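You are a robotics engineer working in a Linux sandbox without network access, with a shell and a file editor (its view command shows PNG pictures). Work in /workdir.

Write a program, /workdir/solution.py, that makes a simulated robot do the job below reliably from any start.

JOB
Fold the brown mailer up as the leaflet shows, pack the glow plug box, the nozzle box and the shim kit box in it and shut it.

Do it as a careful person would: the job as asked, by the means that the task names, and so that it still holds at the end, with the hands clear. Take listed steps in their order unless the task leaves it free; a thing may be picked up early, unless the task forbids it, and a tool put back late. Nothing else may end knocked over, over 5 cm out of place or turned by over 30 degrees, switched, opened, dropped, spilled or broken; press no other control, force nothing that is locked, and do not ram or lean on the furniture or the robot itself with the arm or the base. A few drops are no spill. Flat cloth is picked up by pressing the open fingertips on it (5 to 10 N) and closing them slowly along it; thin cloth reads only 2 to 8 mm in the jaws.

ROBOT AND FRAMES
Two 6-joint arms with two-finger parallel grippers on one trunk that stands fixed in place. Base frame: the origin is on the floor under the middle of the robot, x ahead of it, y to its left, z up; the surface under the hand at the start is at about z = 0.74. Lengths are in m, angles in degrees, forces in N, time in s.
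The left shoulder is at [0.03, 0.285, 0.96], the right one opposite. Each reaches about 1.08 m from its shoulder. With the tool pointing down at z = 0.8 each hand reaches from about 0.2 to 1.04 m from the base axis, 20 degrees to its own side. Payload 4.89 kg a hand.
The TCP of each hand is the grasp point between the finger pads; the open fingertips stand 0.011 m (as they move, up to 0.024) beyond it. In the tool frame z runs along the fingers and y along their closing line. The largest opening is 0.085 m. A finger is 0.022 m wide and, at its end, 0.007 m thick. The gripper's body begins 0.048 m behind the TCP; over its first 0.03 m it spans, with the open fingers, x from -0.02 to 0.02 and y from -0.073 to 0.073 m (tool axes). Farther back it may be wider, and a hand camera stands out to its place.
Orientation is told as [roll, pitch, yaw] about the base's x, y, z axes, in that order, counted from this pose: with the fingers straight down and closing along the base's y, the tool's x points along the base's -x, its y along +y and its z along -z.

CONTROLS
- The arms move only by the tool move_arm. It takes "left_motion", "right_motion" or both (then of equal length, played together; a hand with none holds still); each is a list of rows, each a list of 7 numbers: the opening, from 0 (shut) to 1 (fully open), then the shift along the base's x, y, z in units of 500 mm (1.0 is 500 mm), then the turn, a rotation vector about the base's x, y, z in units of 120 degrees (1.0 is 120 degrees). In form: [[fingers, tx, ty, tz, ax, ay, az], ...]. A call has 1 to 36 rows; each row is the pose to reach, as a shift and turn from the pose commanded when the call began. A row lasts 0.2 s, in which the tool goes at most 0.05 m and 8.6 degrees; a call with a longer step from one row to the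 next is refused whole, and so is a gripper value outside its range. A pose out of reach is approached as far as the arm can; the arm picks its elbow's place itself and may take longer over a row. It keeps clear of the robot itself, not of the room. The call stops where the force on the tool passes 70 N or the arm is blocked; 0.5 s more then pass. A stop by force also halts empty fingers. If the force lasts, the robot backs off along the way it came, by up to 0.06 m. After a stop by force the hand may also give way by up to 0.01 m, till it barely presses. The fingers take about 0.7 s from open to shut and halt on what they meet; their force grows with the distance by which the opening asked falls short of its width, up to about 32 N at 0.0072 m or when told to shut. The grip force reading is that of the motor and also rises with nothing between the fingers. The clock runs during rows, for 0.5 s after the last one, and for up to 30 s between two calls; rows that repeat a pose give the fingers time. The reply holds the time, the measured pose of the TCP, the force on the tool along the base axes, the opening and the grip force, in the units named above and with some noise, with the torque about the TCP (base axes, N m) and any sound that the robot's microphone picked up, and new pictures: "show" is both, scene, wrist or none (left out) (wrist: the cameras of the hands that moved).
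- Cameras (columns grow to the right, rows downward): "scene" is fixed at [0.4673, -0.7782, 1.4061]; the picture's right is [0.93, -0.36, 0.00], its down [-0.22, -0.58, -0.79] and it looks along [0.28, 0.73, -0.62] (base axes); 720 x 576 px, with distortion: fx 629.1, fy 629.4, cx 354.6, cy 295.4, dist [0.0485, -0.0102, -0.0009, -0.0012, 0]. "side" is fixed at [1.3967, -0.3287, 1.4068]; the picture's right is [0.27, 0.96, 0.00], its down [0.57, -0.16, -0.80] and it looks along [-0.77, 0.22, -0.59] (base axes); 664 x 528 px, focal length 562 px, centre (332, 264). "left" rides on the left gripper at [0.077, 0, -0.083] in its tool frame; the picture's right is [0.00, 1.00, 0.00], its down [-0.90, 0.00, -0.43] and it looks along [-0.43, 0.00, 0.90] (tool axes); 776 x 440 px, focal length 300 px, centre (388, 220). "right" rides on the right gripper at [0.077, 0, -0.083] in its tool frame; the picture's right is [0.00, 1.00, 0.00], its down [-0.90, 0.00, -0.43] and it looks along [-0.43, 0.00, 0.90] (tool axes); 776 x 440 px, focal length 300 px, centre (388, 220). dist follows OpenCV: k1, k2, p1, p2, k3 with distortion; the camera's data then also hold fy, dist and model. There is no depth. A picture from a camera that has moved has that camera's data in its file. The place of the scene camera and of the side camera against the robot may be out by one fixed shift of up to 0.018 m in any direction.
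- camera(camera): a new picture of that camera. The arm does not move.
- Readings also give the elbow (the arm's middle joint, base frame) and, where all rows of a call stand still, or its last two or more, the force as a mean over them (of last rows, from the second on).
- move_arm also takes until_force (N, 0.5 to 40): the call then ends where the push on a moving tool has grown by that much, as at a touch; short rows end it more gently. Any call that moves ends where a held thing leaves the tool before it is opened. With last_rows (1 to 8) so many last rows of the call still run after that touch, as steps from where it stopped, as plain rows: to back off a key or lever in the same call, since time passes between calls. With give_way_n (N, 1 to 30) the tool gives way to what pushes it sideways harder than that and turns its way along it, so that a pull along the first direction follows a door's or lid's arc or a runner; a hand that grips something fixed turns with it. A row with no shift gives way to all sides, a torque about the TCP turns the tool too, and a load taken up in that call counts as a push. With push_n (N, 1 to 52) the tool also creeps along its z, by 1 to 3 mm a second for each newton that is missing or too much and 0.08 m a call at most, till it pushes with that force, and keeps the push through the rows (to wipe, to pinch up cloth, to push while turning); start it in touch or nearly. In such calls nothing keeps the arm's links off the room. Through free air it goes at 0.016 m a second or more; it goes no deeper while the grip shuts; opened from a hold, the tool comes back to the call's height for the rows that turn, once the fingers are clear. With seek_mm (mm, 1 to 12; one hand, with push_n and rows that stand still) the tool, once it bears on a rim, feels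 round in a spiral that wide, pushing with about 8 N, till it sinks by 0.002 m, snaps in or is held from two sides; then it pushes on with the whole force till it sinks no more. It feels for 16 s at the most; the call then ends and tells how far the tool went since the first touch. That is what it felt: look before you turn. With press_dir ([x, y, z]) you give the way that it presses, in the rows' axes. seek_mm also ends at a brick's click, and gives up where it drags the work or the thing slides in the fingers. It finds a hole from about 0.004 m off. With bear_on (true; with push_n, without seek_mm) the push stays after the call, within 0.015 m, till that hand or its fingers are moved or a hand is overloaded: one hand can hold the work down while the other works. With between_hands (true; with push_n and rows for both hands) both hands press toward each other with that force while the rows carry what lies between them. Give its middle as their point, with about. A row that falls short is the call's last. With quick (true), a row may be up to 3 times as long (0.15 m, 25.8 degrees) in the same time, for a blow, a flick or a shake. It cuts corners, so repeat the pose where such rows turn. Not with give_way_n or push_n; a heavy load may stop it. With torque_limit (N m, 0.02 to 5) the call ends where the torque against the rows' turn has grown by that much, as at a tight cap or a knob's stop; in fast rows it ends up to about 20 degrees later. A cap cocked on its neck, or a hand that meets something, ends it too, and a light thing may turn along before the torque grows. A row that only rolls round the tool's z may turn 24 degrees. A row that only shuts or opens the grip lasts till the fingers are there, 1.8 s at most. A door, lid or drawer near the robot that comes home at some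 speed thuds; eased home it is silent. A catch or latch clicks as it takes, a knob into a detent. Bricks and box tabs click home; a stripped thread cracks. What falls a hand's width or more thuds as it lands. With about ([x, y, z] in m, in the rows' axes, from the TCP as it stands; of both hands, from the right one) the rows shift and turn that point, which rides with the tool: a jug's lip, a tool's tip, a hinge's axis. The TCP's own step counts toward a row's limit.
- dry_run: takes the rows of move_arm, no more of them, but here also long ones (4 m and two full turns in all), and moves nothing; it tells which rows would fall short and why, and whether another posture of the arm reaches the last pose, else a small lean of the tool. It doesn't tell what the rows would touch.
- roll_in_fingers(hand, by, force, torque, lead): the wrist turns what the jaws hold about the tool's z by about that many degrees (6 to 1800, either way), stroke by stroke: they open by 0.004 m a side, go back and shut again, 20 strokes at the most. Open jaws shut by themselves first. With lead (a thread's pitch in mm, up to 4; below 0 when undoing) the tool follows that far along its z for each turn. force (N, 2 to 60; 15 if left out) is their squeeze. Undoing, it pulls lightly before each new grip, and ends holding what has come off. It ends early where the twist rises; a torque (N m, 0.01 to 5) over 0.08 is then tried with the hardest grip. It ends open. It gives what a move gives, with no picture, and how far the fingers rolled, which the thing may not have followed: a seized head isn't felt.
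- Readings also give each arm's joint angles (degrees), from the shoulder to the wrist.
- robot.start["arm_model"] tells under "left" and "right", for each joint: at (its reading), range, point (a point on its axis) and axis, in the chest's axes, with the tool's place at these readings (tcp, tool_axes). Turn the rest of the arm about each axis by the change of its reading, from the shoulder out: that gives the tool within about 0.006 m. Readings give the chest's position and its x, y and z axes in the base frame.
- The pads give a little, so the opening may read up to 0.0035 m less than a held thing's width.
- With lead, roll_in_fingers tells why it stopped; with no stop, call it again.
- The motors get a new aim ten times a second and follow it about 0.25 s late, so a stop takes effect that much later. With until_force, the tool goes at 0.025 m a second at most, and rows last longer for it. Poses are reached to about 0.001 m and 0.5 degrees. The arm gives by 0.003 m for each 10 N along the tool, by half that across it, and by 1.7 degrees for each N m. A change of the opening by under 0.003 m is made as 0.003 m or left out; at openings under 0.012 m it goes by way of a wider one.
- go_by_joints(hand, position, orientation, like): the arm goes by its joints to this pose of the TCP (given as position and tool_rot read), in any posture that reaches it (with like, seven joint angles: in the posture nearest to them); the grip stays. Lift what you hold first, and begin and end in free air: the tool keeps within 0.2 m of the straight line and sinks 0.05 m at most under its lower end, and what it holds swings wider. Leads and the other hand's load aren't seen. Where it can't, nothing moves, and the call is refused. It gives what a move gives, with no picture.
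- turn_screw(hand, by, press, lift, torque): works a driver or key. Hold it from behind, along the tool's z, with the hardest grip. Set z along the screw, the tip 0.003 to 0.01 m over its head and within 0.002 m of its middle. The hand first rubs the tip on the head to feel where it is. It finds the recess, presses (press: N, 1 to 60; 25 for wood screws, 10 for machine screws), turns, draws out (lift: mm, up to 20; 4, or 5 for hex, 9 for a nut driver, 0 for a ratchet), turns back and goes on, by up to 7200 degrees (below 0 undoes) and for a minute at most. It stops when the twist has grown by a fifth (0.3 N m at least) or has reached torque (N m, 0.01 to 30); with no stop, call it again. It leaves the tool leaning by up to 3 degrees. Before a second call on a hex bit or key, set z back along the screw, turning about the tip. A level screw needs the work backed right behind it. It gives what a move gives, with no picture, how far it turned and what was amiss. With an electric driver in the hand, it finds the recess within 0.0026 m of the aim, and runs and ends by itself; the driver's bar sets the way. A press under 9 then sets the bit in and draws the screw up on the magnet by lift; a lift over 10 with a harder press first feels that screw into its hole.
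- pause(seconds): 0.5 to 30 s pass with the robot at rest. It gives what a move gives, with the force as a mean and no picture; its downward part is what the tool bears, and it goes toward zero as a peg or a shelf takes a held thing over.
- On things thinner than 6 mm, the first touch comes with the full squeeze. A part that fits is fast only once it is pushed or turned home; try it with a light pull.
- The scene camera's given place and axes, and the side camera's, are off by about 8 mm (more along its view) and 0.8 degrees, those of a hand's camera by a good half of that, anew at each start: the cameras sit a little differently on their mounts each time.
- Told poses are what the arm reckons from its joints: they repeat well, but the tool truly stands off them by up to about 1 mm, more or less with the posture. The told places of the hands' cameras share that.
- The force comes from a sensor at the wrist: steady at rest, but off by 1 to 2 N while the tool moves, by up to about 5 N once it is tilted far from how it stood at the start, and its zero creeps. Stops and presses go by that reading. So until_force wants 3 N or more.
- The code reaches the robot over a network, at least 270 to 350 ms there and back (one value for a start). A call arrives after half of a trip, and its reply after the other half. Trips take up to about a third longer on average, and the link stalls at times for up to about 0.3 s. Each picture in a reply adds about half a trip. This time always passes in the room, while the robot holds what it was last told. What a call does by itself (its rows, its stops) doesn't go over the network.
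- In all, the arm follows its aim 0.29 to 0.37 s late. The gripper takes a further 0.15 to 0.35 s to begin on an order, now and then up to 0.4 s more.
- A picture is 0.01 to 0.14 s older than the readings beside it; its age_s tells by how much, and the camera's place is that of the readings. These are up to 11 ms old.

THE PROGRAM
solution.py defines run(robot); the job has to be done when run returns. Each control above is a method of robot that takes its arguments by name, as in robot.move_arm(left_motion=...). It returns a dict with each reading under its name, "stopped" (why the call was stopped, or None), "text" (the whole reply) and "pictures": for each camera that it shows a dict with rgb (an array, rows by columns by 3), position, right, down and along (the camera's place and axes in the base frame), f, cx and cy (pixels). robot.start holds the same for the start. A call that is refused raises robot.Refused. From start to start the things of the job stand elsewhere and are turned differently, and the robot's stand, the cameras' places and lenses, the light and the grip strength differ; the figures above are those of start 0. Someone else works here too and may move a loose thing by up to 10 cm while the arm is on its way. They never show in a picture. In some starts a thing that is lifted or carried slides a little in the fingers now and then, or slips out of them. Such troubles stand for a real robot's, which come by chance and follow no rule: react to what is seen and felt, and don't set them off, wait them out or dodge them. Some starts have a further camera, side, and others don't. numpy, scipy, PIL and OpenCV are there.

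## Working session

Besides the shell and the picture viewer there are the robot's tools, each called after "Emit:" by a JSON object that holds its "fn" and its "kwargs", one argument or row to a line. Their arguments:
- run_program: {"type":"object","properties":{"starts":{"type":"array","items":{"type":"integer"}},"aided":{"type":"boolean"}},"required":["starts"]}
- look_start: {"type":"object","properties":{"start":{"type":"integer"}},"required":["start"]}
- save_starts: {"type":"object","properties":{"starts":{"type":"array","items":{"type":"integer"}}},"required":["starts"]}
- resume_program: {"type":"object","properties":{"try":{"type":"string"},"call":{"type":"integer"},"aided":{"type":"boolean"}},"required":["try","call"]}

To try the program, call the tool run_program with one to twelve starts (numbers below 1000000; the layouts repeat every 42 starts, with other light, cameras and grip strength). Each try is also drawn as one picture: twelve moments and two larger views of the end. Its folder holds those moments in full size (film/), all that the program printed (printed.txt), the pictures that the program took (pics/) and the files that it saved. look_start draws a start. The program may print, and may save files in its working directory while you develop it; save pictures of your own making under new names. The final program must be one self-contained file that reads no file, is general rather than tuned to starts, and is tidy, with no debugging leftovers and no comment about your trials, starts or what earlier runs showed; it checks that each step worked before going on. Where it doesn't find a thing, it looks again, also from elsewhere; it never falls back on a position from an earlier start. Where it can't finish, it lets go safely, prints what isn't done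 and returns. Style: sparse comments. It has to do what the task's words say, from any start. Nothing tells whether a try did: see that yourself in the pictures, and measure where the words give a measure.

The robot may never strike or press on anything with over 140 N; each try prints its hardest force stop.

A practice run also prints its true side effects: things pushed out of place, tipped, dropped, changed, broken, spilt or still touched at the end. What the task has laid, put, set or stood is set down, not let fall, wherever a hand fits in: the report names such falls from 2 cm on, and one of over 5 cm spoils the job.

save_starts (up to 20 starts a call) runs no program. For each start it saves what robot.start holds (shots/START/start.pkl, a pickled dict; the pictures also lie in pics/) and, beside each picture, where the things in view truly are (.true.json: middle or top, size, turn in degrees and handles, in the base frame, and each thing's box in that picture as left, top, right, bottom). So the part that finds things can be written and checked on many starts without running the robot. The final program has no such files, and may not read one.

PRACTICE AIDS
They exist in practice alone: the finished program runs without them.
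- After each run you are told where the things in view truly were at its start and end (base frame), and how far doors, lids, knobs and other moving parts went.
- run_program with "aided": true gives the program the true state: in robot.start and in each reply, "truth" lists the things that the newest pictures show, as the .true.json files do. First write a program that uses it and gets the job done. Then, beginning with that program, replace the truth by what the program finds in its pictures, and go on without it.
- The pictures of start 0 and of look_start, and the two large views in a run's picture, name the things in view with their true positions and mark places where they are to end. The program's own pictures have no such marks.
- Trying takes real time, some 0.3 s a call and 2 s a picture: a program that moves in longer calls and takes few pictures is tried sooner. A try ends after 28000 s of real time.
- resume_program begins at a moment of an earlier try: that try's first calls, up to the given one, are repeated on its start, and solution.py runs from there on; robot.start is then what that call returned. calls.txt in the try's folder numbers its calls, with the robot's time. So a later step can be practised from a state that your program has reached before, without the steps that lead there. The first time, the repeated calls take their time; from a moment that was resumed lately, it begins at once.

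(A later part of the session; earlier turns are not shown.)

Emit:
{"fn": "run_program", "kwargs": {
  "starts": [5,7,13,22,23,25,34,41],
  "aided": true
}}

```text
start 5: the program ran to its end; ended at 841 s after 337 calls; force stops 0; side effects: none; picture: runs/038_start5/film.png
truly, at the start (base frame, m): brown mailer middle [0.655, 0.027, 0.741], turned 116.0 degrees; glow plug box middle [0.891, 0.236, 0.748], turned 35.0 degrees; brown mailer inside top [0.652, 0.026, 0.743], turned 116.0 degrees; nozzle box middle [0.672, -0.505, 0.748], turned -141.0 degrees; shim kit box middle [0.737, -0.291, 0.748], turned -16.0 degrees; brown mailer right wall top middle [0.579, 0.185, 0.741], turned to 0.0 degrees (shut 90.0, open 0.0); brown mailer right inner wall middle [0.562, 0.22, 0.741], turned to 0.0 degrees (shut 90.0, open 0.0); brown mailer right outer wall middle [0.596, 0.149, 0.741], turned to -0.0 degrees (shut 90.0, open 0.0); brown mailer right front ear middle [0.685, 0.176, 0.741], turned to -0.0 degrees (shut 90.0, open 0.0); brown mailer right back ear middle [0.52, 0.096, 0.741], turned to 0.0 degrees (shut 90.0, open 0.0); brown mailer left lid wing middle [0.54, -0.155, 0.741], turned to 0.0 degrees (shut 90.0, open 0.0); brown mailer front wall middle [0.739, 0.068, 0.741], turned to 0.0 degrees (shut 90.0, open 0.0); brown mailer back wall middle [0.572, -0.013, 0.741], turned to -0.0 degrees (shut 90.0, open 0.0); brown mailer right lid wing middle [0.44, 0.05, 0.741], turned to 0.0 degrees (shut 90.0, open 0.0); brown mailer left back ear middle [0.625, -0.121, 0.741], turned to 0.0 degrees (shut 90.0, open 0.0); brown mailer left inner wall middle [0.749, -0.165, 0.741], turned to 0.0 degrees (shut 90.0, open 0.0)
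truly, at the end (base frame, m): brown mailer middle [0.628, 0.12, 0.741], turned -91.0 degrees; glow plug box middle [0.771, 0.44, 0.748], turned 0.0 degrees; brown mailer inside top [0.632, 0.12, 0.743], turned -91.0 degrees; nozzle box middle [0.672, -0.505, 0.748], turned -141.0 degrees; shim kit box middle [0.737, -0.291, 0.748], turned -16.0 degrees; brown mailer right lid wing middle [0.685, 0.005, 0.869], turned to 0.1 degrees (shut 90.0, open 0.0); brown mailer right wall top middle [0.626, 0.025, 0.816], turned to 69.6 degrees (shut 90.0, open 0.0); brown mailer left lid wing middle [0.688, 0.233, 0.869], turned to 0.1 degrees (shut 90.0, open 0.0); brown mailer left inner wall middle [0.631, 0.334, 0.742], turned to 0.2 degrees (shut 90.0, open 0.0); brown mailer left front ear middle [0.598, 0.217, 0.777], turned to 86.7 degrees (shut 90.0, open 0.0); brown mailer left wall top middle [0.63, 0.295, 0.742], turned to 0.3 degrees (shut 90.0, open 0.0); brown mailer right front ear middle [0.595, 0.025, 0.777], turned to 89.5 degrees (shut 90.0, open 0.0); brown mailer right outer wall middle [0.626, 0.021, 0.778], turned to 89.8 degrees (shut 90.0, open 0.0); brown mailer right inner wall middle [0.626, 0.029, 0.781], turned to 107.9 degrees (shut 90.0, open 0.0); brown mailer left outer wall middle [0.63, 0.255, 0.742], turned to 0.0 degrees (shut 90.0, open 0.0); brown mailer right back ear middle [0.658, 0.024, 0.777], turned to 89.5 degrees (shut 90.0, open 0.0)
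truly, parts that move: brown mailer right wall top turns from 90 (shut) to 0 (open) degrees: 0 at the start, -0.7 to 98.2 on the way, 69.6 at the end; brown mailer right inner wall turns from 90 (shut) to 0 (open) degrees: 0 at the start, 0 to 108.3 on the way, 107.9 at the end; brown mailer right outer wall turns from 90 (shut) to 0 (open) degrees: -0 at the start, -0 to 90.3 on the way, 89.8 at the end; brown mailer right front ear turns from 90 (shut) to 0 (open) degrees: -0 at the start, -60.3 to 162.5 on the way, 89.5 at the end; brown mailer right back ear turns from 90 (shut) to 0 (open) degrees: 0 at the start, -44.4 to 159.7 on the way, 89.5 at the end; brown mailer left lid wing turns from 90 (shut) to 0 (open) degrees: 0 at the start, 0 to 0.2 on the way, 0.1 at the end; brown mailer front wall turns from 90 (shut) to 0 (open) degrees: 0 at the start, 0 to 155.9 on the way, 90.1 at the end; brown mailer back wall turns from 90 (shut) to 0 (open) degrees: -0 at the start, -0 to 153.4 on the way, 88.4 at the end
832 s: Not done: folding the mailer up, packing the boxes, shutting the mailer (the right side does not latch).

start 7: the program ran to its end; ended at 1063 s after 434 calls; force stops 0; side effects: none; picture: runs/038_start7/film.png
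truly, at the start (base frame, m): brown mailer middle [0.562, 0.006, 0.741], turned -123.0 degrees; glow plug box middle [0.766, 0.34, 0.748], turned -21.0 degrees; brown mailer inside top [0.565, 0.004, 0.743], turned -123.0 degrees; nozzle box middle [0.627, -0.298, 0.748], turned 106.0 degrees; shim kit box middle [0.765, -0.316, 0.748], turned 3.0 degrees; brown mailer left front ear middle [0.551, 0.157, 0.741], turned to -0.0 degrees (shut 90.0, open 0.0); brown mailer left outer wall middle [0.636, 0.119, 0.741], turned to -0.0 degrees (shut 90.0, open 0.0); brown mailer front wall middle [0.484, 0.057, 0.741], turned to -0.0 degrees (shut 90.0, open 0.0); brown mailer left wall top middle [0.658, 0.153, 0.741], turned to 0.0 degrees (shut 90.0, open 0.0); brown mailer left inner wall middle [0.679, 0.186, 0.741], turned to 0.0 degrees (shut 90.0, open 0.0); brown mailer right lid wing middle [0.654, -0.19, 0.741], turned to 0.0 degrees (shut 90.0, open 0.0); brown mailer left back ear middle [0.704, 0.057, 0.741], turned to 0.0 degrees (shut 90.0, open 0.0); brown mailer right back ear middle [0.573, -0.144, 0.741], turned to 0.0 degrees (shut 90.0, open 0.0); brown mailer back wall middle [0.64, -0.044, 0.741], turned to -0.0 degrees (shut 90.0, open 0.0); brown mailer right front ear middle [0.42, -0.044, 0.741], turned to -0.0 degrees (shut 90.0, open 0.0); brown mailer tuck flap middle [0.79, -0.142, 0.741], turned to -0.0 degrees (shut 90.0, open 0.0)
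truly, at the end (base frame, m): brown mailer middle [0.619, 0.12, 0.741], turned -92.0 degrees; glow plug box middle [0.612, 0.12, 0.784], turned -92.0 degrees; brown mailer inside top [0.623, 0.119, 0.743], turned -92.0 degrees; nozzle box middle [0.623, 0.121, 0.751], turned 177.0 degrees; shim kit box middle [0.624, 0.119, 0.768], turned -3.0 degrees; brown mailer right wall top middle [0.615, 0.024, 0.814], turned to 93.1 degrees (shut 90.0, open 0.0); brown mailer left wall top middle [0.622, 0.215, 0.814], turned to 92.0 degrees (shut 90.0, open 0.0); brown mailer lid middle [0.619, 0.12, 0.812], turned to 91.4 degrees (shut 90.0, open 0.0); brown mailer right lid wing middle [0.617, 0.033, 0.785], turned to 90.6 degrees (shut 90.0, open 0.0); brown mailer left lid wing middle [0.624, 0.206, 0.785], turned to 90.3 degrees (shut 90.0, open 0.0); brown mailer left front ear middle [0.591, 0.216, 0.777], turned to 89.5 degrees (shut 90.0, open 0.0); brown mailer right front ear middle [0.584, 0.026, 0.777], turned to 89.5 degrees (shut 90.0, open 0.0); brown mailer right outer wall middle [0.615, 0.021, 0.778], turned to 89.6 degrees (shut 90.0, open 0.0); brown mailer left outer wall middle [0.622, 0.218, 0.778], turned to 89.6 degrees (shut 90.0, open 0.0); brown mailer right inner wall middle [0.615, 0.028, 0.778], turned to 86.3 degrees (shut 90.0, open 0.0); brown mailer left inner wall middle [0.622, 0.211, 0.778], turned to 87.5 degrees (shut 90.0, open 0.0)
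truly, parts that move: brown mailer left front ear turns from 90 (shut) to 0 (open) degrees: -0 at the start, -59.1 to 161.4 on the way, 89.5 at the end; brown mailer left outer wall turns from 90 (shut) to 0 (open) degrees: -0 at the start, -0 to 90.2 on the way, 89.6 at the end; brown mailer front wall turns from 90 (shut) to 0 (open) degrees: -0 at the start, -0 to 155.6 on the way, 89.3 at the end; brown mailer left wall top turns from 90 (shut) to 0 (open) degrees: 0 at the start, 0 to 98.5 on the way, 92 at the end; brown mailer left inner wall turns from 90 (shut) to 0 (open) degrees: 0 at the start, 0 to 106.9 on the way, 87.5 at the end; brown mailer right lid wing turns from 90 (shut) to 0 (open) degrees: 0 at the start, 0 to 168.2 on the way, 90.6 at the end; brown mailer left back ear turns from 90 (shut) to 0 (open) degrees: 0 at the start, -43.4 to 159.1 on the way, 89.5 at the end; brown mailer right back ear turns from 90 (shut) to 0 (open) degrees: 0 at the start, -43.4 to 157.6 on the way, 89.5 at the end
748 s: Trying again: the shim kit box has moved
1062 s: The mailer is folded, packed and shut.

start 13: the program ran to its end; ended at 1446 s after 578 calls; force stops 0; side effects: none; picture: runs/038_start13/film.png
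truly, at the start (base frame, m): brown mailer middle [0.647, -0.085, 0.741], turned -113.0 degrees; glow plug box middle [0.936, 0.127, 0.748], turned -137.0 degrees; brown mailer inside top [0.65, -0.086, 0.743], turned -113.0 degrees; nozzle box middle [0.812, -0.338, 0.748], turned -156.0 degrees; shim kit box middle [0.651, -0.45, 0.748], turned -1.0 degrees; brown mailer right inner wall middle [0.562, -0.281, 0.741], turned to 0.0 degrees (shut 90.0, open 0.0); brown mailer right wall top middle [0.577, -0.245, 0.741], turned to 0.0 degrees (shut 90.0, open 0.0); brown mailer left front ear middle [0.61, 0.062, 0.741], turned to -0.0 degrees (shut 90.0, open 0.0); brown mailer right outer wall middle [0.593, -0.209, 0.741], turned to -0.0 degrees (shut 90.0, open 0.0); brown mailer right front ear middle [0.515, -0.159, 0.741], turned to -0.0 degrees (shut 90.0, open 0.0); brown mailer left wall top middle [0.716, 0.076, 0.741], turned to 0.0 degrees (shut 90.0, open 0.0); brown mailer left inner wall middle [0.731, 0.112, 0.741], turned to 0.0 degrees (shut 90.0, open 0.0); brown mailer left outer wall middle [0.7, 0.039, 0.741], turned to -0.0 degrees (shut 90.0, open 0.0); brown mailer front wall middle [0.561, -0.048, 0.741], turned to -0.0 degrees (shut 90.0, open 0.0); brown mailer right back ear middle [0.683, -0.232, 0.741], turned to 0.0 degrees (shut 90.0, open 0.0); brown mailer left back ear middle [0.778, -0.011, 0.741], turned to 0.0 degrees (shut 90.0, open 0.0)
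truly, at the end (base frame, m): brown mailer middle [0.606, 0.091, 0.741], turned -91.0 degrees; glow plug box middle [0.6, 0.091, 0.784], turned 89.0 degrees; brown mailer inside top [0.61, 0.09, 0.743], turned -91.0 degrees; nozzle box middle [0.611, 0.091, 0.751], turned 179.0 degrees; shim kit box middle [0.612, 0.092, 0.768], turned -1.0 degrees; brown mailer right wall top middle [0.604, -0.005, 0.814], turned to 93.0 degrees (shut 90.0, open 0.0); brown mailer right front ear middle [0.572, -0.004, 0.777], turned to 89.5 degrees (shut 90.0, open 0.0); brown mailer right outer wall middle [0.604, -0.008, 0.778], turned to 89.6 degrees (shut 90.0, open 0.0); brown mailer right lid wing middle [0.606, 0.004, 0.785], turned to 90.4 degrees (shut 90.0, open 0.0); brown mailer right inner wall middle [0.604, -0.001, 0.778], turned to 86.5 degrees (shut 90.0, open 0.0); brown mailer right back ear middle [0.635, -0.005, 0.776], turned to 89.5 degrees (shut 90.0, open 0.0); brown mailer left wall top middle [0.609, 0.186, 0.814], turned to 91.9 degrees (shut 90.0, open 0.0); brown mailer left front ear middle [0.577, 0.186, 0.777], turned to 89.5 degrees (shut 90.0, open 0.0); brown mailer left outer wall middle [0.609, 0.189, 0.778], turned to 89.6 degrees (shut 90.0, open 0.0); brown mailer left lid wing middle [0.61, 0.178, 0.785], turned to 89.7 degrees (shut 90.0, open 0.0); brown mailer left inner wall middle [0.609, 0.182, 0.778], turned to 87.5 degrees (shut 90.0, open 0.0)
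truly, parts that move: brown mailer right inner wall turns from 90 (shut) to 0 (open) degrees: 0 at the start, 0 to 107.7 on the way, 86.5 at the end; brown mailer right wall top turns from 90 (shut) to 0 (open) degrees: 0 at the start, -0.6 to 98.1 on the way, 93 at the end; brown mailer left front ear turns from 90 (shut) to 0 (open) degrees: -0 at the start, -59.6 to 160.4 on the way, 89.5 at the end; brown mailer right outer wall turns from 90 (shut) to 0 (open) degrees: -0 at the start, -0 to 90.3 on the way, 89.6 at the end; brown mailer right front ear turns from 90 (shut) to 0 (open) degrees: -0 at the start, -59.6 to 160.3 on the way, 89.5 at the end; brown mailer left wall top turns from 90 (shut) to 0 (open) degrees: 0 at the start, 0 to 99.4 on the way, 91.9 at the end; brown mailer left inner wall turns from 90 (shut) to 0 (open) degrees: 0 at the start, 0 to 106.1 on the way, 87.5 at the end; brown mailer left outer wall turns from 90 (shut) to 0 (open) degrees: -0 at the start, -0 to 90.3 on the way, 89.6 at the end
1327 s: Trying again: the left hand fell short of its aim
1360 s: Trying again: the left hand fell short of its aim
1392 s: Trying again: the left hand fell short of its aim
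1425 s: Trying again: the left hand fell short of its aim
1437 s: Not done: shutting the mailer (the lid does not open again).

start 22: the program ran to its end; ended at 876 s after 339 calls; force stops 0; side effects: none; picture: runs/038_start22/film.png
truly, at the start (base frame, m): brown mailer middle [0.541, -0.016, 0.741], turned -79.0 degrees; glow plug box middle [0.852, 0.254, 0.748], turned 66.0 degrees; brown mailer inside top [0.545, -0.016, 0.743], turned -79.0 degrees; nozzle box middle [0.494, -0.295, 0.748], turned 7.0 degrees; shim kit box middle [0.705, -0.195, 0.748], turned -158.0 degrees; brown mailer right inner wall middle [0.584, -0.226, 0.741], turned to 0.0 degrees (shut 90.0, open 0.0); brown mailer right wall top middle [0.576, -0.188, 0.741], turned to 0.0 degrees (shut 90.0, open 0.0); brown mailer right outer wall middle [0.568, -0.149, 0.741], turned to -0.0 degrees (shut 90.0, open 0.0); brown mailer right front ear middle [0.475, -0.152, 0.741], turned to -0.0 degrees (shut 90.0, open 0.0); brown mailer left lid wing middle [0.699, 0.132, 0.741], turned to 0.0 degrees (shut 90.0, open 0.0); brown mailer right back ear middle [0.655, -0.116, 0.741], turned to 0.0 degrees (shut 90.0, open 0.0); brown mailer left back ear middle [0.607, 0.12, 0.741], turned to 0.0 degrees (shut 90.0, open 0.0); brown mailer front wall middle [0.45, -0.035, 0.741], turned to -0.0 degrees (shut 90.0, open 0.0); brown mailer left inner wall middle [0.499, 0.194, 0.741], turned to 0.0 degrees (shut 90.0, open 0.0); brown mailer left wall top middle [0.507, 0.155, 0.741], turned to 0.0 degrees (shut 90.0, open 0.0); brown mailer right lid wing middle [0.744, -0.092, 0.741], turned to 0.0 degrees (shut 90.0, open 0.0)
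truly, at the end (base frame, m): brown mailer middle [0.623, 0.115, 0.741], turned -89.0 degrees; glow plug box middle [0.773, 0.41, 0.748], turned 0.0 degrees; brown mailer inside top [0.627, 0.115, 0.743], turned -89.0 degrees; nozzle box middle [0.644, -0.32, 0.748], turned 0.0 degrees; shim kit box middle [0.72, -0.199, 0.748], turned -90.0 degrees; brown mailer right lid wing middle [0.682, 0.002, 0.869], turned to 0.1 degrees (shut 90.0, open 0.0); brown mailer right wall top middle [0.624, 0.02, 0.816], turned to 69.6 degrees (shut 90.0, open 0.0); brown mailer left lid wing middle [0.679, 0.23, 0.869], turned to 0.0 degrees (shut 90.0, open 0.0); brown mailer left inner wall middle [0.62, 0.329, 0.743], turned to 0.5 degrees (shut 90.0, open 0.0); brown mailer right front ear middle [0.593, 0.019, 0.777], turned to 89.5 degrees (shut 90.0, open 0.0); brown mailer left wall top middle [0.62, 0.29, 0.742], turned to 0.6 degrees (shut 90.0, open 0.0); brown mailer right outer wall middle [0.624, 0.017, 0.778], turned to 89.8 degrees (shut 90.0, open 0.0); brown mailer left front ear middle [0.59, 0.211, 0.777], turned to 87.0 degrees (shut 90.0, open 0.0); brown mailer right inner wall middle [0.624, 0.025, 0.781], turned to 107.7 degrees (shut 90.0, open 0.0); brown mailer left outer wall middle [0.621, 0.25, 0.742], turned to 0.3 degrees (shut 90.0, open 0.0); brown mailer right back ear middle [0.656, 0.02, 0.777], turned to 89.5 degrees (shut 90.0, open 0.0)
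truly, parts that move: brown mailer right inner wall turns from 90 (shut) to 0 (open) degrees: 0 at the start, 0 to 108.8 on the way, 107.7 at the end; brown mailer right wall top turns from 90 (shut) to 0 (open) degrees: 0 at the start, -0.6 to 98 on the way, 69.6 at the end; brown mailer right outer wall turns from 90 (shut) to 0 (open) degrees: -0 at the start, -0 to 90.3 on the way, 89.8 at the end; brown mailer right front ear turns from 90 (shut) to 0 (open) degrees: -0 at the start, -60.9 to 158.9 on the way, 89.5 at the end; brown mailer left lid wing turns from 90 (shut) to 0 (open) degrees: 0 at the start, 0 to 0 on the way, 0 at the end; brown mailer right back ear turns from 90 (shut) to 0 (open) degrees: 0 at the start, -47.5 to 157.1 on the way, 89.5 at the end; brown mailer left back ear turns from 90 (shut) to 0 (open) degrees: 0 at the start, -47.5 to 158.2 on the way, 84.6 at the end; brown mailer front wall turns from 90 (shut) to 0 (open) degrees: -0 at the start, -0 to 156.1 on the way, 89.8 at the end
866 s: Not done: folding the mailer up, packing the boxes, shutting the mailer (the right side does not latch).

start 23: the program ran to its end; ended at 860 s after 339 calls; force stops 0; side effects: none; picture: runs/038_start23/film.png
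truly, at the start (base frame, m): brown mailer middle [0.67, -0.114, 0.741], turned 39.0 degrees; glow plug box middle [0.642, 0.276, 0.748], turned 93.0 degrees; brown mailer inside top [0.667, -0.111, 0.743], turned 39.0 degrees; nozzle box middle [0.697, -0.5, 0.748], turned -74.0 degrees; shim kit box middle [0.771, -0.325, 0.748], turned 144.0 degrees; brown mailer left inner wall middle [0.505, -0.251, 0.741], turned to 0.0 degrees (shut 90.0, open 0.0); brown mailer left wall top middle [0.535, -0.226, 0.741], turned to 0.0 degrees (shut 90.0, open 0.0); brown mailer left front ear middle [0.635, -0.262, 0.741], turned to -0.0 degrees (shut 90.0, open 0.0); brown mailer tuck flap middle [0.497, 0.096, 0.741], turned to -0.0 degrees (shut 90.0, open 0.0); brown mailer left outer wall middle [0.566, -0.2, 0.741], turned to -0.0 degrees (shut 90.0, open 0.0); brown mailer right lid wing middle [0.641, 0.1, 0.741], turned to 0.0 degrees (shut 90.0, open 0.0); brown mailer lid middle [0.552, 0.028, 0.741], turned to -0.0 degrees (shut 90.0, open 0.0); brown mailer right back ear middle [0.704, 0.033, 0.741], turned to 0.0 degrees (shut 90.0, open 0.0); brown mailer back wall middle [0.61, -0.043, 0.741], turned to -0.0 degrees (shut 90.0, open 0.0); brown mailer left back ear middle [0.519, -0.12, 0.741], turned to 0.0 degrees (shut 90.0, open 0.0); brown mailer left lid wing middle [0.465, -0.045, 0.741], turned to 0.0 degrees (shut 90.0, open 0.0)
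truly, at the end (base frame, m): brown mailer middle [0.618, 0.119, 0.741], turned -89.0 degrees; glow plug box middle [0.748, 0.44, 0.748], turned 180.0 degrees; brown mailer inside top [0.622, 0.119, 0.743], turned -89.0 degrees; nozzle box middle [0.697, -0.5, 0.748], turned -74.0 degrees; shim kit box middle [0.771, -0.325, 0.748], turned 144.0 degrees; brown mailer left lid wing middle [0.675, 0.234, 0.869], turned to 0.1 degrees (shut 90.0, open 0.0); brown mailer right lid wing middle [0.677, 0.006, 0.869], turned to 0.1 degrees (shut 90.0, open 0.0); brown mailer right wall top middle [0.619, 0.024, 0.816], turned to 69.6 degrees (shut 90.0, open 0.0); brown mailer left inner wall middle [0.616, 0.333, 0.742], turned to 0.2 degrees (shut 90.0, open 0.0); brown mailer left wall top middle [0.617, 0.294, 0.742], turned to 0.3 degrees (shut 90.0, open 0.0); brown mailer right front ear middle [0.588, 0.024, 0.777], turned to 89.5 degrees (shut 90.0, open 0.0); brown mailer left front ear middle [0.586, 0.215, 0.777], turned to 86.4 degrees (shut 90.0, open 0.0); brown mailer right outer wall middle [0.619, 0.021, 0.778], turned to 89.8 degrees (shut 90.0, open 0.0); brown mailer right inner wall middle [0.619, 0.029, 0.781], turned to 107.9 degrees (shut 90.0, open 0.0); brown mailer left outer wall middle [0.617, 0.254, 0.742], turned to 0.3 degrees (shut 90.0, open 0.0); brown mailer left back ear middle [0.649, 0.215, 0.777], turned to 87.6 degrees (shut 90.0, open 0.0)
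truly, parts that move: brown mailer left inner wall turns from 90 (shut) to 0 (open) degrees: 0 at the start, 0 to 0.2 on the way, 0.2 at the end; brown mailer left wall top turns from 90 (shut) to 0 (open) degrees: 0 at the start, 0 to 0.3 on the way, 0.3 at the end; brown mailer left front ear turns from 90 (shut) to 0 (open) degrees: -0 at the start, -58.7 to 160.9 on the way, 86.4 at the end; brown mailer tuck flap turns from 90 (shut) to 0 (open) degrees: -0 at the start, -0 to 2.6 on the way, 1 at the end; brown mailer left outer wall turns from 90 (shut) to 0 (open) degrees: -0 at the start, -0 to 4 on the way, 0.3 at the end; brown mailer right lid wing turns from 90 (shut) to 0 (open) degrees: 0 at the start, 0 to 1.3 on the way, 0.1 at the end; brown mailer lid turns from 90 (shut) to 0 (open) degrees: -0 at the start, -8.6 to 10 on the way, 1.1 at the end; brown mailer right back ear turns from 90 (shut) to 0 (open) degrees: 0 at the start, -48.1 to 160.7 on the way, 89.5 at the end
850 s: Not done: folding the mailer up, packing the boxes, shutting the mailer (the right side does not latch).

start 25: the program ran to its end; ended at 884 s after 348 calls; force stops 0; side effects: none; picture: runs/038_start25/film.png
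truly, at the start (base frame, m): brown mailer middle [0.776, 0.025, 0.741], turned 96.0 degrees; glow plug box middle [0.798, 0.387, 0.748], turned 23.0 degrees; brown mailer inside top [0.772, 0.025, 0.743], turned 96.0 degrees; nozzle box middle [0.57, -0.304, 0.748], turned -82.0 degrees; shim kit box middle [0.806, -0.296, 0.748], turned 178.0 degrees; brown mailer right lid wing middle [0.582, 0.121, 0.741], turned to 0.0 degrees (shut 90.0, open 0.0); brown mailer left lid wing middle [0.604, -0.106, 0.741], turned to 0.0 degrees (shut 90.0, open 0.0); brown mailer right back ear middle [0.673, 0.136, 0.741], turned to 0.0 degrees (shut 90.0, open 0.0); brown mailer left back ear middle [0.696, -0.103, 0.741], turned to 0.0 degrees (shut 90.0, open 0.0); brown mailer tuck flap middle [0.505, -0.001, 0.741], turned to -0.0 degrees (shut 90.0, open 0.0); brown mailer lid middle [0.592, 0.008, 0.741], turned to -0.0 degrees (shut 90.0, open 0.0); brown mailer right inner wall middle [0.755, 0.239, 0.741], turned to 0.0 degrees (shut 90.0, open 0.0); brown mailer right wall top middle [0.759, 0.2, 0.741], turned to 0.0 degrees (shut 90.0, open 0.0); brown mailer left inner wall middle [0.797, -0.188, 0.741], turned to 0.0 degrees (shut 90.0, open 0.0); brown mailer right outer wall middle [0.763, 0.16, 0.741], turned to -0.0 degrees (shut 90.0, open 0.0); brown mailer left wall top middle [0.793, -0.149, 0.741], turned to 0.0 degrees (shut 90.0, open 0.0)
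truly, at the end (base frame, m): brown mailer middle [0.618, 0.116, 0.741], turned -90.0 degrees; glow plug box middle [0.777, 0.44, 0.748], turned 0.0 degrees; brown mailer inside top [0.622, 0.116, 0.743], turned -90.0 degrees; nozzle box middle [0.57, -0.304, 0.748], turned -82.0 degrees; shim kit box middle [0.806, -0.296, 0.748], turned 178.0 degrees; brown mailer right lid wing middle [0.676, 0.003, 0.869], turned to 0.1 degrees (shut 90.0, open 0.0); brown mailer left lid wing middle [0.675, 0.231, 0.869], turned to 0.1 degrees (shut 90.0, open 0.0); brown mailer right wall top middle [0.619, 0.021, 0.816], turned to 69.6 degrees (shut 90.0, open 0.0); brown mailer left inner wall middle [0.617, 0.33, 0.742], turned to 0.2 degrees (shut 90.0, open 0.0); brown mailer left wall top middle [0.617, 0.291, 0.742], turned to 0.3 degrees (shut 90.0, open 0.0); brown mailer right front ear middle [0.588, 0.021, 0.777], turned to 89.5 degrees (shut 90.0, open 0.0); brown mailer left front ear middle [0.586, 0.213, 0.777], turned to 86.4 degrees (shut 90.0, open 0.0); brown mailer right outer wall middle [0.619, 0.018, 0.778], turned to 89.8 degrees (shut 90.0, open 0.0); brown mailer right inner wall middle [0.619, 0.026, 0.781], turned to 107.0 degrees (shut 90.0, open 0.0); brown mailer left outer wall middle [0.617, 0.251, 0.742], turned to 0.2 degrees (shut 90.0, open 0.0); brown mailer right back ear middle [0.651, 0.022, 0.777], turned to 89.5 degrees (shut 90.0, open 0.0)
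truly, parts that move: brown mailer right lid wing turns from 90 (shut) to 0 (open) degrees: 0 at the start, 0 to 1.3 on the way, 0.1 at the end; brown mailer left lid wing turns from 90 (shut) to 0 (open) degrees: 0 at the start, 0 to 0.2 on the way, 0.1 at the end; brown mailer right back ear turns from 90 (shut) to 0 (open) degrees: 0 at the start, -47.6 to 159.2 on the way, 89.5 at the end; brown mailer left back ear turns from 90 (shut) to 0 (open) degrees: 0 at the start, -47.6 to 159.7 on the way, 87.7 at the end; brown mailer tuck flap turns from 90 (shut) to 0 (open) degrees: -0 at the start, -0 to 2.6 on the way, 1 at the end; brown mailer lid turns from 90 (shut) to 0 (open) degrees: -0 at the start, -8.1 to 10 on the way, 1.2 at the end; brown mailer right inner wall turns from 90 (shut) to 0 (open) degrees: 0 at the start, 0 to 107.9 on the way, 107 at the end; brown mailer right wall top turns from 90 (shut) to 0 (open) degrees: 0 at the start, -0.6 to 97.8 on the way, 69.6 at the end
874 s: Not done: folding the mailer up, packing the boxes, shutting the mailer (the right side does not latch).

start 34: the program ran to its end; ended at 1154 s after 464 calls; force stops 0; side effects: none; picture: runs/038_start34/film.png
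truly, at the start (base frame, m): brown mailer middle [0.528, -0.053, 0.741], turned -76.0 degrees; glow plug box middle [0.767, 0.239, 0.748], turned -126.0 degrees; brown mailer inside top [0.532, -0.052, 0.743], turned -76.0 degrees; nozzle box middle [0.54, -0.407, 0.748], turned -93.0 degrees; shim kit box middle [0.702, -0.377, 0.748], turned 51.0 degrees; brown mailer right inner wall middle [0.581, -0.26, 0.741], turned to 0.0 degrees (shut 90.0, open 0.0); brown mailer right wall top middle [0.571, -0.222, 0.741], turned to 0.0 degrees (shut 90.0, open 0.0); brown mailer left wall top middle [0.485, 0.117, 0.741], turned to 0.0 degrees (shut 90.0, open 0.0); brown mailer left inner wall middle [0.476, 0.155, 0.741], turned to 0.0 degrees (shut 90.0, open 0.0); brown mailer left back ear middle [0.588, 0.086, 0.741], turned to 0.0 degrees (shut 90.0, open 0.0); brown mailer left outer wall middle [0.495, 0.078, 0.741], turned to -0.0 degrees (shut 90.0, open 0.0); brown mailer right outer wall middle [0.561, -0.183, 0.741], turned to -0.0 degrees (shut 90.0, open 0.0); brown mailer right front ear middle [0.469, -0.192, 0.741], turned to -0.0 degrees (shut 90.0, open 0.0); brown mailer left lid wing middle [0.679, 0.103, 0.741], turned to 0.0 degrees (shut 90.0, open 0.0); brown mailer left front ear middle [0.41, 0.042, 0.741], turned to -0.0 degrees (shut 90.0, open 0.0); brown mailer back wall middle [0.619, -0.03, 0.741], turned to -0.0 degrees (shut 90.0, open 0.0)
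truly, at the end (base frame, m): brown mailer middle [0.61, 0.097, 0.741], turned -90.0 degrees; glow plug box middle [0.603, 0.1, 0.784], turned 90.0 degrees; brown mailer inside top [0.614, 0.097, 0.743], turned -90.0 degrees; nozzle box middle [0.615, 0.097, 0.767], turned 2.0 degrees; shim kit box middle [0.615, 0.096, 0.751], turned 0.0 degrees; brown mailer right wall top middle [0.61, 0.001, 0.814], turned to 92.2 degrees (shut 90.0, open 0.0); brown mailer right front ear middle [0.579, 0.001, 0.777], turned to 89.5 degrees (shut 90.0, open 0.0); brown mailer right outer wall middle [0.61, -0.002, 0.778], turned to 89.6 degrees (shut 90.0, open 0.0); brown mailer right lid wing middle [0.612, 0.011, 0.785], turned to 92.5 degrees (shut 90.0, open 0.0); brown mailer right inner wall middle [0.61, 0.005, 0.778], turned to 87.3 degrees (shut 90.0, open 0.0); brown mailer left wall top middle [0.609, 0.192, 0.814], turned to 94.4 degrees (shut 90.0, open 0.0); brown mailer left outer wall middle [0.609, 0.195, 0.778], turned to 89.7 degrees (shut 90.0, open 0.0); brown mailer left lid wing middle [0.611, 0.184, 0.785], turned to 89.7 degrees (shut 90.0, open 0.0); brown mailer left inner wall middle [0.609, 0.188, 0.778], turned to 85.0 degrees (shut 90.0, open 0.0); brown mailer left back ear middle [0.64, 0.192, 0.776], turned to 89.5 degrees (shut 90.0, open 0.0); brown mailer lid middle [0.61, 0.097, 0.812], turned to 91.1 degrees (shut 90.0, open 0.0)
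truly, parts that move: brown mailer right inner wall turns from 90 (shut) to 0 (open) degrees: 0 at the start, 0 to 99.8 on the way, 87.3 at the end; brown mailer right wall top turns from 90 (shut) to 0 (open) degrees: 0 at the start, -0.6 to 98.3 on the way, 92.2 at the end; brown mailer left wall top turns from 90 (shut) to 0 (open) degrees: 0 at the start, 0 to 99.1 on the way, 94.4 at the end; brown mailer left inner wall turns from 90 (shut) to 0 (open) degrees: 0 at the start, 0 to 99.2 on the way, 85 at the end; brown mailer left back ear turns from 90 (shut) to 0 (open) degrees: 0 at the start, -47.1 to 157.4 on the way, 89.5 at the end; brown mailer left outer wall turns from 90 (shut) to 0 (open) degrees: -0 at the start, -0 to 90.2 on the way, 89.7 at the end; brown mailer right outer wall turns from 90 (shut) to 0 (open) degrees: -0 at the start, -0.8 to 90.3 on the way, 89.6 at the end; brown mailer right front ear turns from 90 (shut) to 0 (open) degrees: -0 at the start, -60.9 to 160.3 on the way, 89.5 at the end
1035 s: Trying again: the left hand fell short of its aim
1068 s: Trying again: the left hand fell short of its aim
1100 s: Trying again: the left hand fell short of its aim
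1133 s: Trying again: the left hand fell short of its aim
1145 s: Not done: shutting the mailer (the lid does not open again).

start 41: the program ran to its end; ended at 817 s after 325 calls; force stops 0; side effects: none; picture: runs/038_start41/film.png
truly, at the start (base frame, m): brown mailer middle [0.667, -0.039, 0.741], turned -12.0 degrees; glow plug box middle [0.583, 0.319, 0.748], turned 153.0 degrees; brown mailer inside top [0.668, -0.035, 0.743], turned -12.0 degrees; nozzle box middle [0.651, -0.527, 0.748], turned 67.0 degrees; shim kit box middle [0.581, -0.343, 0.748], turned -114.0 degrees; brown mailer back wall middle [0.686, 0.053, 0.741], turned to -0.0 degrees (shut 90.0, open 0.0); brown mailer left back ear middle [0.568, 0.076, 0.741], turned to 0.0 degrees (shut 90.0, open 0.0); brown mailer lid middle [0.705, 0.142, 0.741], turned to -0.0 degrees (shut 90.0, open 0.0); brown mailer left lid wing middle [0.593, 0.165, 0.741], turned to 0.0 degrees (shut 90.0, open 0.0); brown mailer left outer wall middle [0.535, -0.011, 0.741], turned to -0.0 degrees (shut 90.0, open 0.0); brown mailer tuck flap middle [0.723, 0.228, 0.741], turned to -0.0 degrees (shut 90.0, open 0.0); brown mailer left wall top middle [0.496, -0.003, 0.741], turned to -0.0 degrees (shut 90.0, open 0.0); brown mailer right back ear middle [0.804, 0.026, 0.741], turned to 0.0 degrees (shut 90.0, open 0.0); brown mailer right lid wing middle [0.816, 0.118, 0.741], turned to 0.0 degrees (shut 90.0, open 0.0); brown mailer left inner wall middle [0.458, 0.005, 0.741], turned to -0.0 degrees (shut 90.0, open 0.0); brown mailer front wall middle [0.648, -0.129, 0.741], turned to 0.0 degrees (shut 90.0, open 0.0)
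truly, at the end (base frame, m): brown mailer middle [0.621, 0.117, 0.741], turned -88.0 degrees; glow plug box middle [0.753, 0.44, 0.748], turned 180.0 degrees; brown mailer inside top [0.625, 0.117, 0.743], turned -88.0 degrees; nozzle box middle [0.651, -0.527, 0.748], turned 67.0 degrees; shim kit box middle [0.581, -0.343, 0.748], turned -114.0 degrees; brown mailer left lid wing middle [0.676, 0.232, 0.869], turned to 0.0 degrees (shut 90.0, open 0.0); brown mailer right lid wing middle [0.682, 0.004, 0.869], turned to 0.1 degrees (shut 90.0, open 0.0); brown mailer right wall top middle [0.624, 0.022, 0.816], turned to 69.6 degrees (shut 90.0, open 0.0); brown mailer left inner wall middle [0.615, 0.331, 0.743], turned to 0.2 degrees (shut 90.0, open 0.0); brown mailer left wall top middle [0.616, 0.292, 0.742], turned to 0.3 degrees (shut 90.0, open 0.0); brown mailer right front ear middle [0.592, 0.021, 0.777], turned to 89.5 degrees (shut 90.0, open 0.0); brown mailer left front ear middle [0.587, 0.212, 0.777], turned to 86.6 degrees (shut 90.0, open 0.0); brown mailer right outer wall middle [0.624, 0.018, 0.778], turned to 89.8 degrees (shut 90.0, open 0.0); brown mailer right inner wall middle [0.624, 0.026, 0.781], turned to 107.7 degrees (shut 90.0, open 0.0); brown mailer left outer wall middle [0.618, 0.252, 0.742], turned to 0.3 degrees (shut 90.0, open 0.0); brown mailer left back ear middle [0.65, 0.215, 0.777], turned to 84.6 degrees (shut 90.0, open 0.0)
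truly, parts that move: brown mailer back wall turns from 90 (shut) to 0 (open) degrees: -0 at the start, -0 to 153.6 on the way, 89.1 at the end; brown mailer left back ear turns from 90 (shut) to 0 (open) degrees: 0 at the start, -45.6 to 157.9 on the way, 84.6 at the end; brown mailer lid turns from 90 (shut) to 0 (open) degrees: -0 at the start, -7.2 to 9.6 on the way, 1 at the end; brown mailer left lid wing turns from 90 (shut) to 0 (open) degrees: 0 at the start, 0 to 0.1 on the way, 0 at the end; brown mailer left outer wall turns from 90 (shut) to 0 (open) degrees: -0 at the start, -0 to 3.9 on the way, 0.3 at the end; brown mailer tuck flap turns from 90 (shut) to 0 (open) degrees: -0 at the start, -0 to 2.7 on the way, 1 at the end; brown mailer left wall top turns from 90 (shut) to 0 (open) degrees: -0 at the start, -0 to 0.4 on the way, 0.3 at the end; brown mailer right back ear turns from 90 (shut) to 0 (open) degrees: 0 at the start, -45.6 to 158.5 on the way, 89.5 at the end
807 s: Not done: folding the mailer up, packing the boxes, shutting the mailer (the right side does not latch).
```

```bash
cd /workdir; cut -c1-200 runs/038_start5/log.txt; echo; grep -E "fold_side" runs/038_start5/moves.txt | cut -c1-190 | sed -n '14,42p'
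```

```text
   3 BLANK v2 (655,28,115.8) 0.99 err[ 0.8 -0.8 -0.1]
   3 BOX v2 bring_home/survey nozz (673,-502,38.4) 0.83+1.00 err[-2.4 -2.2 -0.6]
   3 BOX v2 bring_home/survey shim (736,-290,164.0) 0.98+1.00 err[-0.7  0.5 -0. ]
   3 BOX v2 bring_home/survey glow (892,237,34.9) 0.90+1.00 err[ 1.7  0.6 -0.1]
  10 BOX v5 bring_home/park/grasp glow (888,235,35.3) 1.00+1.00 err[-2.9  0.4  0.3]
  12 BOX v7 bring_home/park/grasp glow (890,235,35.3) 1.00+1.00 err[-1.5  0.   0.3]
  14 BOX v9 bring_home/park/grasp glow (889,235,35.3) 0.90+0.86 err[-2.6  0.2  0.3]
  40 BLANK v20 (656,28,115.8) 0.99 err[ 0.6 -0.9 -0.1]
  40 BOX v20 bring_home/survey glow (771,442,0.6) 0.94+0.98 err[0.2 1.8 0.6]
  68 BLANK v32 (731,143,115.7) 1.00 err[ 0.   0.7 -0.3]
 100 BLANK v44 (689,186,185.1) 1.00 err[-1.1 -0.3  0.1]
 132 BLANK v56 (626,134,261.2) 1.00 err[ 0.1 -1.4  0.2]
 159 BLANK v68 (626,122,269.7) 1.00 err[-0.6 -2.  -0.3]
 190 CALIBRATED (629,121,269.5) 0.99 err[-0.2  1.3 -0. ]
 203 LOOK v89 fold_front/confirm/look (629,121,269.6) 1.00 err[ 0.   1.1 -0.1] 
 250 LOOK v109 fold_tray/look (627,123,269.6) 0.96 err[-0.5  1.3 -0.1] front=83.2/85.9 Lfe=-26.3/-28.0 Rfe=-26.3/-28.0
 268 LOOK v116 fold_back/confirm/look (629,123,269.7) 0.97 err[ 0.1  1.9 -0.2] 
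 357 LOOK v147 fold_tray/look (622,119,269.2) 0.78 err[ 0.1  0.8 -0.2] front=77.7/78.0 back=88.4 Lbe=-22.9/-21.6 Rbe=-22.5/-21.6
 382 LOOK v157 hold_front/confirm/look (624,116,269.2) 0.93 err[ 0.7  2.  -0.2] 
 430 LOOK v174 fold_tray/look (624,117,269.2) 0.88 err[ 0.4  1.9 -0.2] back=76.6 Lfe=86.3/86.9 Lbe=87.1/87.5
 451 LOOK v182 hold_front/confirm/look (626,119,269.1) 0.90 err[-0.6  1.8 -0.2] 
 499 LOOK v199 fold_tray/look (625,119,269.1) 0.90 err[ 0.   1.7 -0.1] back=76.2 Rfe=87.7/87.0 Rbe=87.8/87.6
 520 LOOK v207 hold_front/confirm/look (626,120,268.9) 0.89 err[-1.1  2.3 -0. ] 
 535 LOOK v213 right_back/confirm/look (626,120,268.9) 0.85 err[-1.4  2.5 -0.2] back=88.6/89.0
 600 LOOK v240 fold_tray/look (626,120,269.2) 0.81 err[-0.2  1.9 -0. ] back=85.9 Ro=89.1/89.8 Rt=90.0/69.6 Ri=90.0/107.7
 621 LOOK v248 hold_front/confirm/look (627,120,269.1) 0.86 err[-1.3  1.8  0. ] Ri=90.0/107.5
 635 LOOK v254 right_back/confirm/look (627,120,269.1) 0.79 err[-1.3  2.4 -0.3] back=89.6/89.2 Ri=90.0/107.2
 685 LOOK v274 fold_tray/look (627,120,269.0) 0.78 err[-1.1  1.9 -0.2] back=89.5 Ro=89.2/89.8 Rt=90.0/69.6 Ri=90.0/107.9
 709 LOOK v284 hold_front/confirm/look (629,121,268.9) 0.80 err[-0.5  2.1 -0.2] Ri=90.0/107.7
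 760 LOOK v305 fold_tray/look (629,120,269.1) 0.81 err[ 0.1  1.6 -0.3] back=89.1 Ro=89.3/89.8 Rt=90.0/69.6 Ri=90.0/107.9
 781 LOOK v313 hold_front/confirm/look (630,120,268.7) 0.87 err[-0.3  1.8 -0.4] Ri=90.0/107.7
 832 LOOK v334 fold_tray/look (630,120,269.0) 0.79 err[-0.3  1.5 -0.1] back=88.7 Ro=89.2/89.8 Rt=90.0/69.6 Ri=90.0/107.9
 832 PRINT Not done: folding the mailer up, packing the boxes, shutting the mailer (the right side does not latch).

 546 #218 fold_tray/fold_side/raise_side R[234.7 -14.7   7.8] F[ 4.   0.4 -1.3] w0.0
 548 #219 fold_tray/fold_side/raise_side L[-63.6 -56.6  36.5] F[-0.4  0.3 -0.2] w2.7
 551 #220 fold_side/raise_side/press L[-63.4 -56.9  34.8] F[ 1.  -0.5 13.7] w2.7
 555 #221 fold_tray/fold_side/raise_side l[-63.5 -56.9  34.8] F[ 2.4  0.9 16.5] w2.7 R[ 92.1 -12.2 142.7] F[ 0.5  0.  -0.5] w0.0
 558 #222 fold_tray/fold_side/raise_side l[-63.5 -57.1  34.7] F[ 2.   0.9 15.7] w2.7 R[ 76.7 -11.3  72.2] F[-0.3 -1.2  1.5] w64.4
 560 #223 fold_tray/fold_side/raise_side l[-63.5 -57.1  34.7] F[ 2.2  0.7 15.8] w2.7 R[ 77.6 -11.5  55.5] F[-1.  -2.   1.9] w60.8
 564 #224 fold_tray/fold_side/roll_side l[-63.6 -57.1  34.7] F[ 1.6  1.5 15.9] w2.7 R[ 85.3 -11.8  16.4] F[ 0.2 -0.9  3.7] w29.6
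 567 #225 fold_tray/fold_side/roll_side l[-63.5 -57.1  34.6] F[ 1.8  1.3 15.7] w2.7 R[ 93.8 -12.2  17.2] F[-2.  -1.3  5.5] w12.9
 571 #226 fold_tray/fold_side/roll_side l[-63.7 -57.1  34.6] F[ 1.   0.9 15.9] w2.7 R[93.7  8.4 23.5] F[-0.2 -0.7 -0.2] w12.1
 573 #227 fold_tray/fold_side/roll_side l[-63.7 -57.1  34.6] F[ 1.2  1.3 15.3] w2.7 R[93.7  8.7 17.5] F[ 0.9 -1.4  8.9] w12.1
 574 #228 fold_tray/fold_side/roll_side l[-63.7 -57.1  34.6] F[ 1.2  2.  14.5] w2.7 R[93.6  8.7 17. ] F[ 2.5 -3.1 18. ] w12.1
 576 #229 fold_tray/fold_side/roll_side l[-63.7 -57.1  34.6] F[ 0.9  2.2 14.7] w2.7 R[93.7  8.4 16.9] F[ 4.  -4.1 26.4] w12.1
 577 #230 fold_tray/fold_side/roll_side l[-63.7 -57.2  34.6] F[ 0.8  2.3 14.3] w2.7 R[93.7  8.4 16.8] F[ 4.8 -4.3 30.7] w12.1
 581 #231 fold_tray/fold_side/roll_side l[-63.7 -57.1  34.6] F[ 0.8  1.2 15.5] w2.7 R[93.4  8.2 93.5] F[-0.1 -1.  -0.6] w29.6
 583 #232 fold_tray/fold_side/roll_side l[-63.8 -57.1  34.6] F[ 1.3  1.  15.7] w2.7 R[93.8  0.1 89.8] F[ 0.3 -0.8  0.2] w0.0
 585 #233 fold_tray/fold_side/roll_side l[-63.8 -57.1  34.6] F[ 0.8  1.4 15.9] w2.7 R[93.9 -0.6 79.6] F[ 0.4 -0.6  0. ] w0.0
 587 #234 fold_side/roll_side/press l[-63.8 -57.2  34.6] F[-2.6  1.1 14.9] w2.7 R[93.3 -0.6 77.7] F[ 2.9  0.1 27.8] w0.0
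 588 #235 fold_tray/fold_side/roll_side l[-63.8 -57.   34.5] F[-2.8  0.8 16.1] w2.7 R[110.8 -19.5 120.1] F[ 0.5 -0.6  0. ] w0.0
 607 #242 fold_side/hold_front/stand_by L[-228.9  -74.2  149.8] F[0.6 0.1 0. ] w0.0 R[231.5 -67.  149.9] F[-0.1 -0.3  0.1] w0.0
 610 #243 fold_side/hold_front/pinch L[-63.9 -62.8  87.1] F[0.2 0.6 0.3] w47.2
 614 #244 fold_side/hold_front/pinch L[-64.2 -62.4  37.3] F[0.6 0.  0.1] w47.2
 616 #245 fold_side/hold_front/pinch L[-64.3 -57.1  37.3] F[ 0.1 -0.1  0.1] w2.7
 619 #246 fold_side/hold_front/press L[-64.4 -56.8  36.5] F[-2.  -1.  14.5] w2.7
 625 #249 fold_tray/fold_side/right_back l[-64.3 -56.8  36.4] F[-1.4 -1.5 17.2] w2.7 R[ 45.6 120.2 218.1] F[ 0.2 -0.8 -0.2] w0.0
 627 #250 fold_tray/fold_side/right_back l[-64.2 -56.8  36.4] F[-2.  -1.3 16.6] w2.7 R[ 46.3  67.3 227.1] F[-0.1 -0.2 -0.6] w0.0
 629 #251 fold_tray/fold_side/right_back l[-64.2 -56.8  36.4] F[-2.1 -1.  15.4] w2.7 R[ 45.9 120.8 290. ] F[-0.3 -0.5 -0.9] w0.0
 632 #252 fold_side/right_back/stand_by l[-64.3 -56.6  36.3] F[ 0.3 -2.  16.8] w2.7 R[232.2 -67.4 149.8] F[ 0.  -0.7  0.1] w0.0
 639 #255 fold_tray/fold_side/stand_by l[-64.3 -56.8  36.1] F[-1.5  0.5 16.3] w2.7 R[232.1 -67.6 150.1] F[ 0.1 -0.4  0.2] w0.0
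 641 #256 fold_tray/fold_side/catch_side l[-64.3 -56.9  36. ] F[-1.1  1.1 16.4] w2.7 R[ 91.8 -19.4 113.7] F[ 0.3 -0.8 -0.5] w57.3
```

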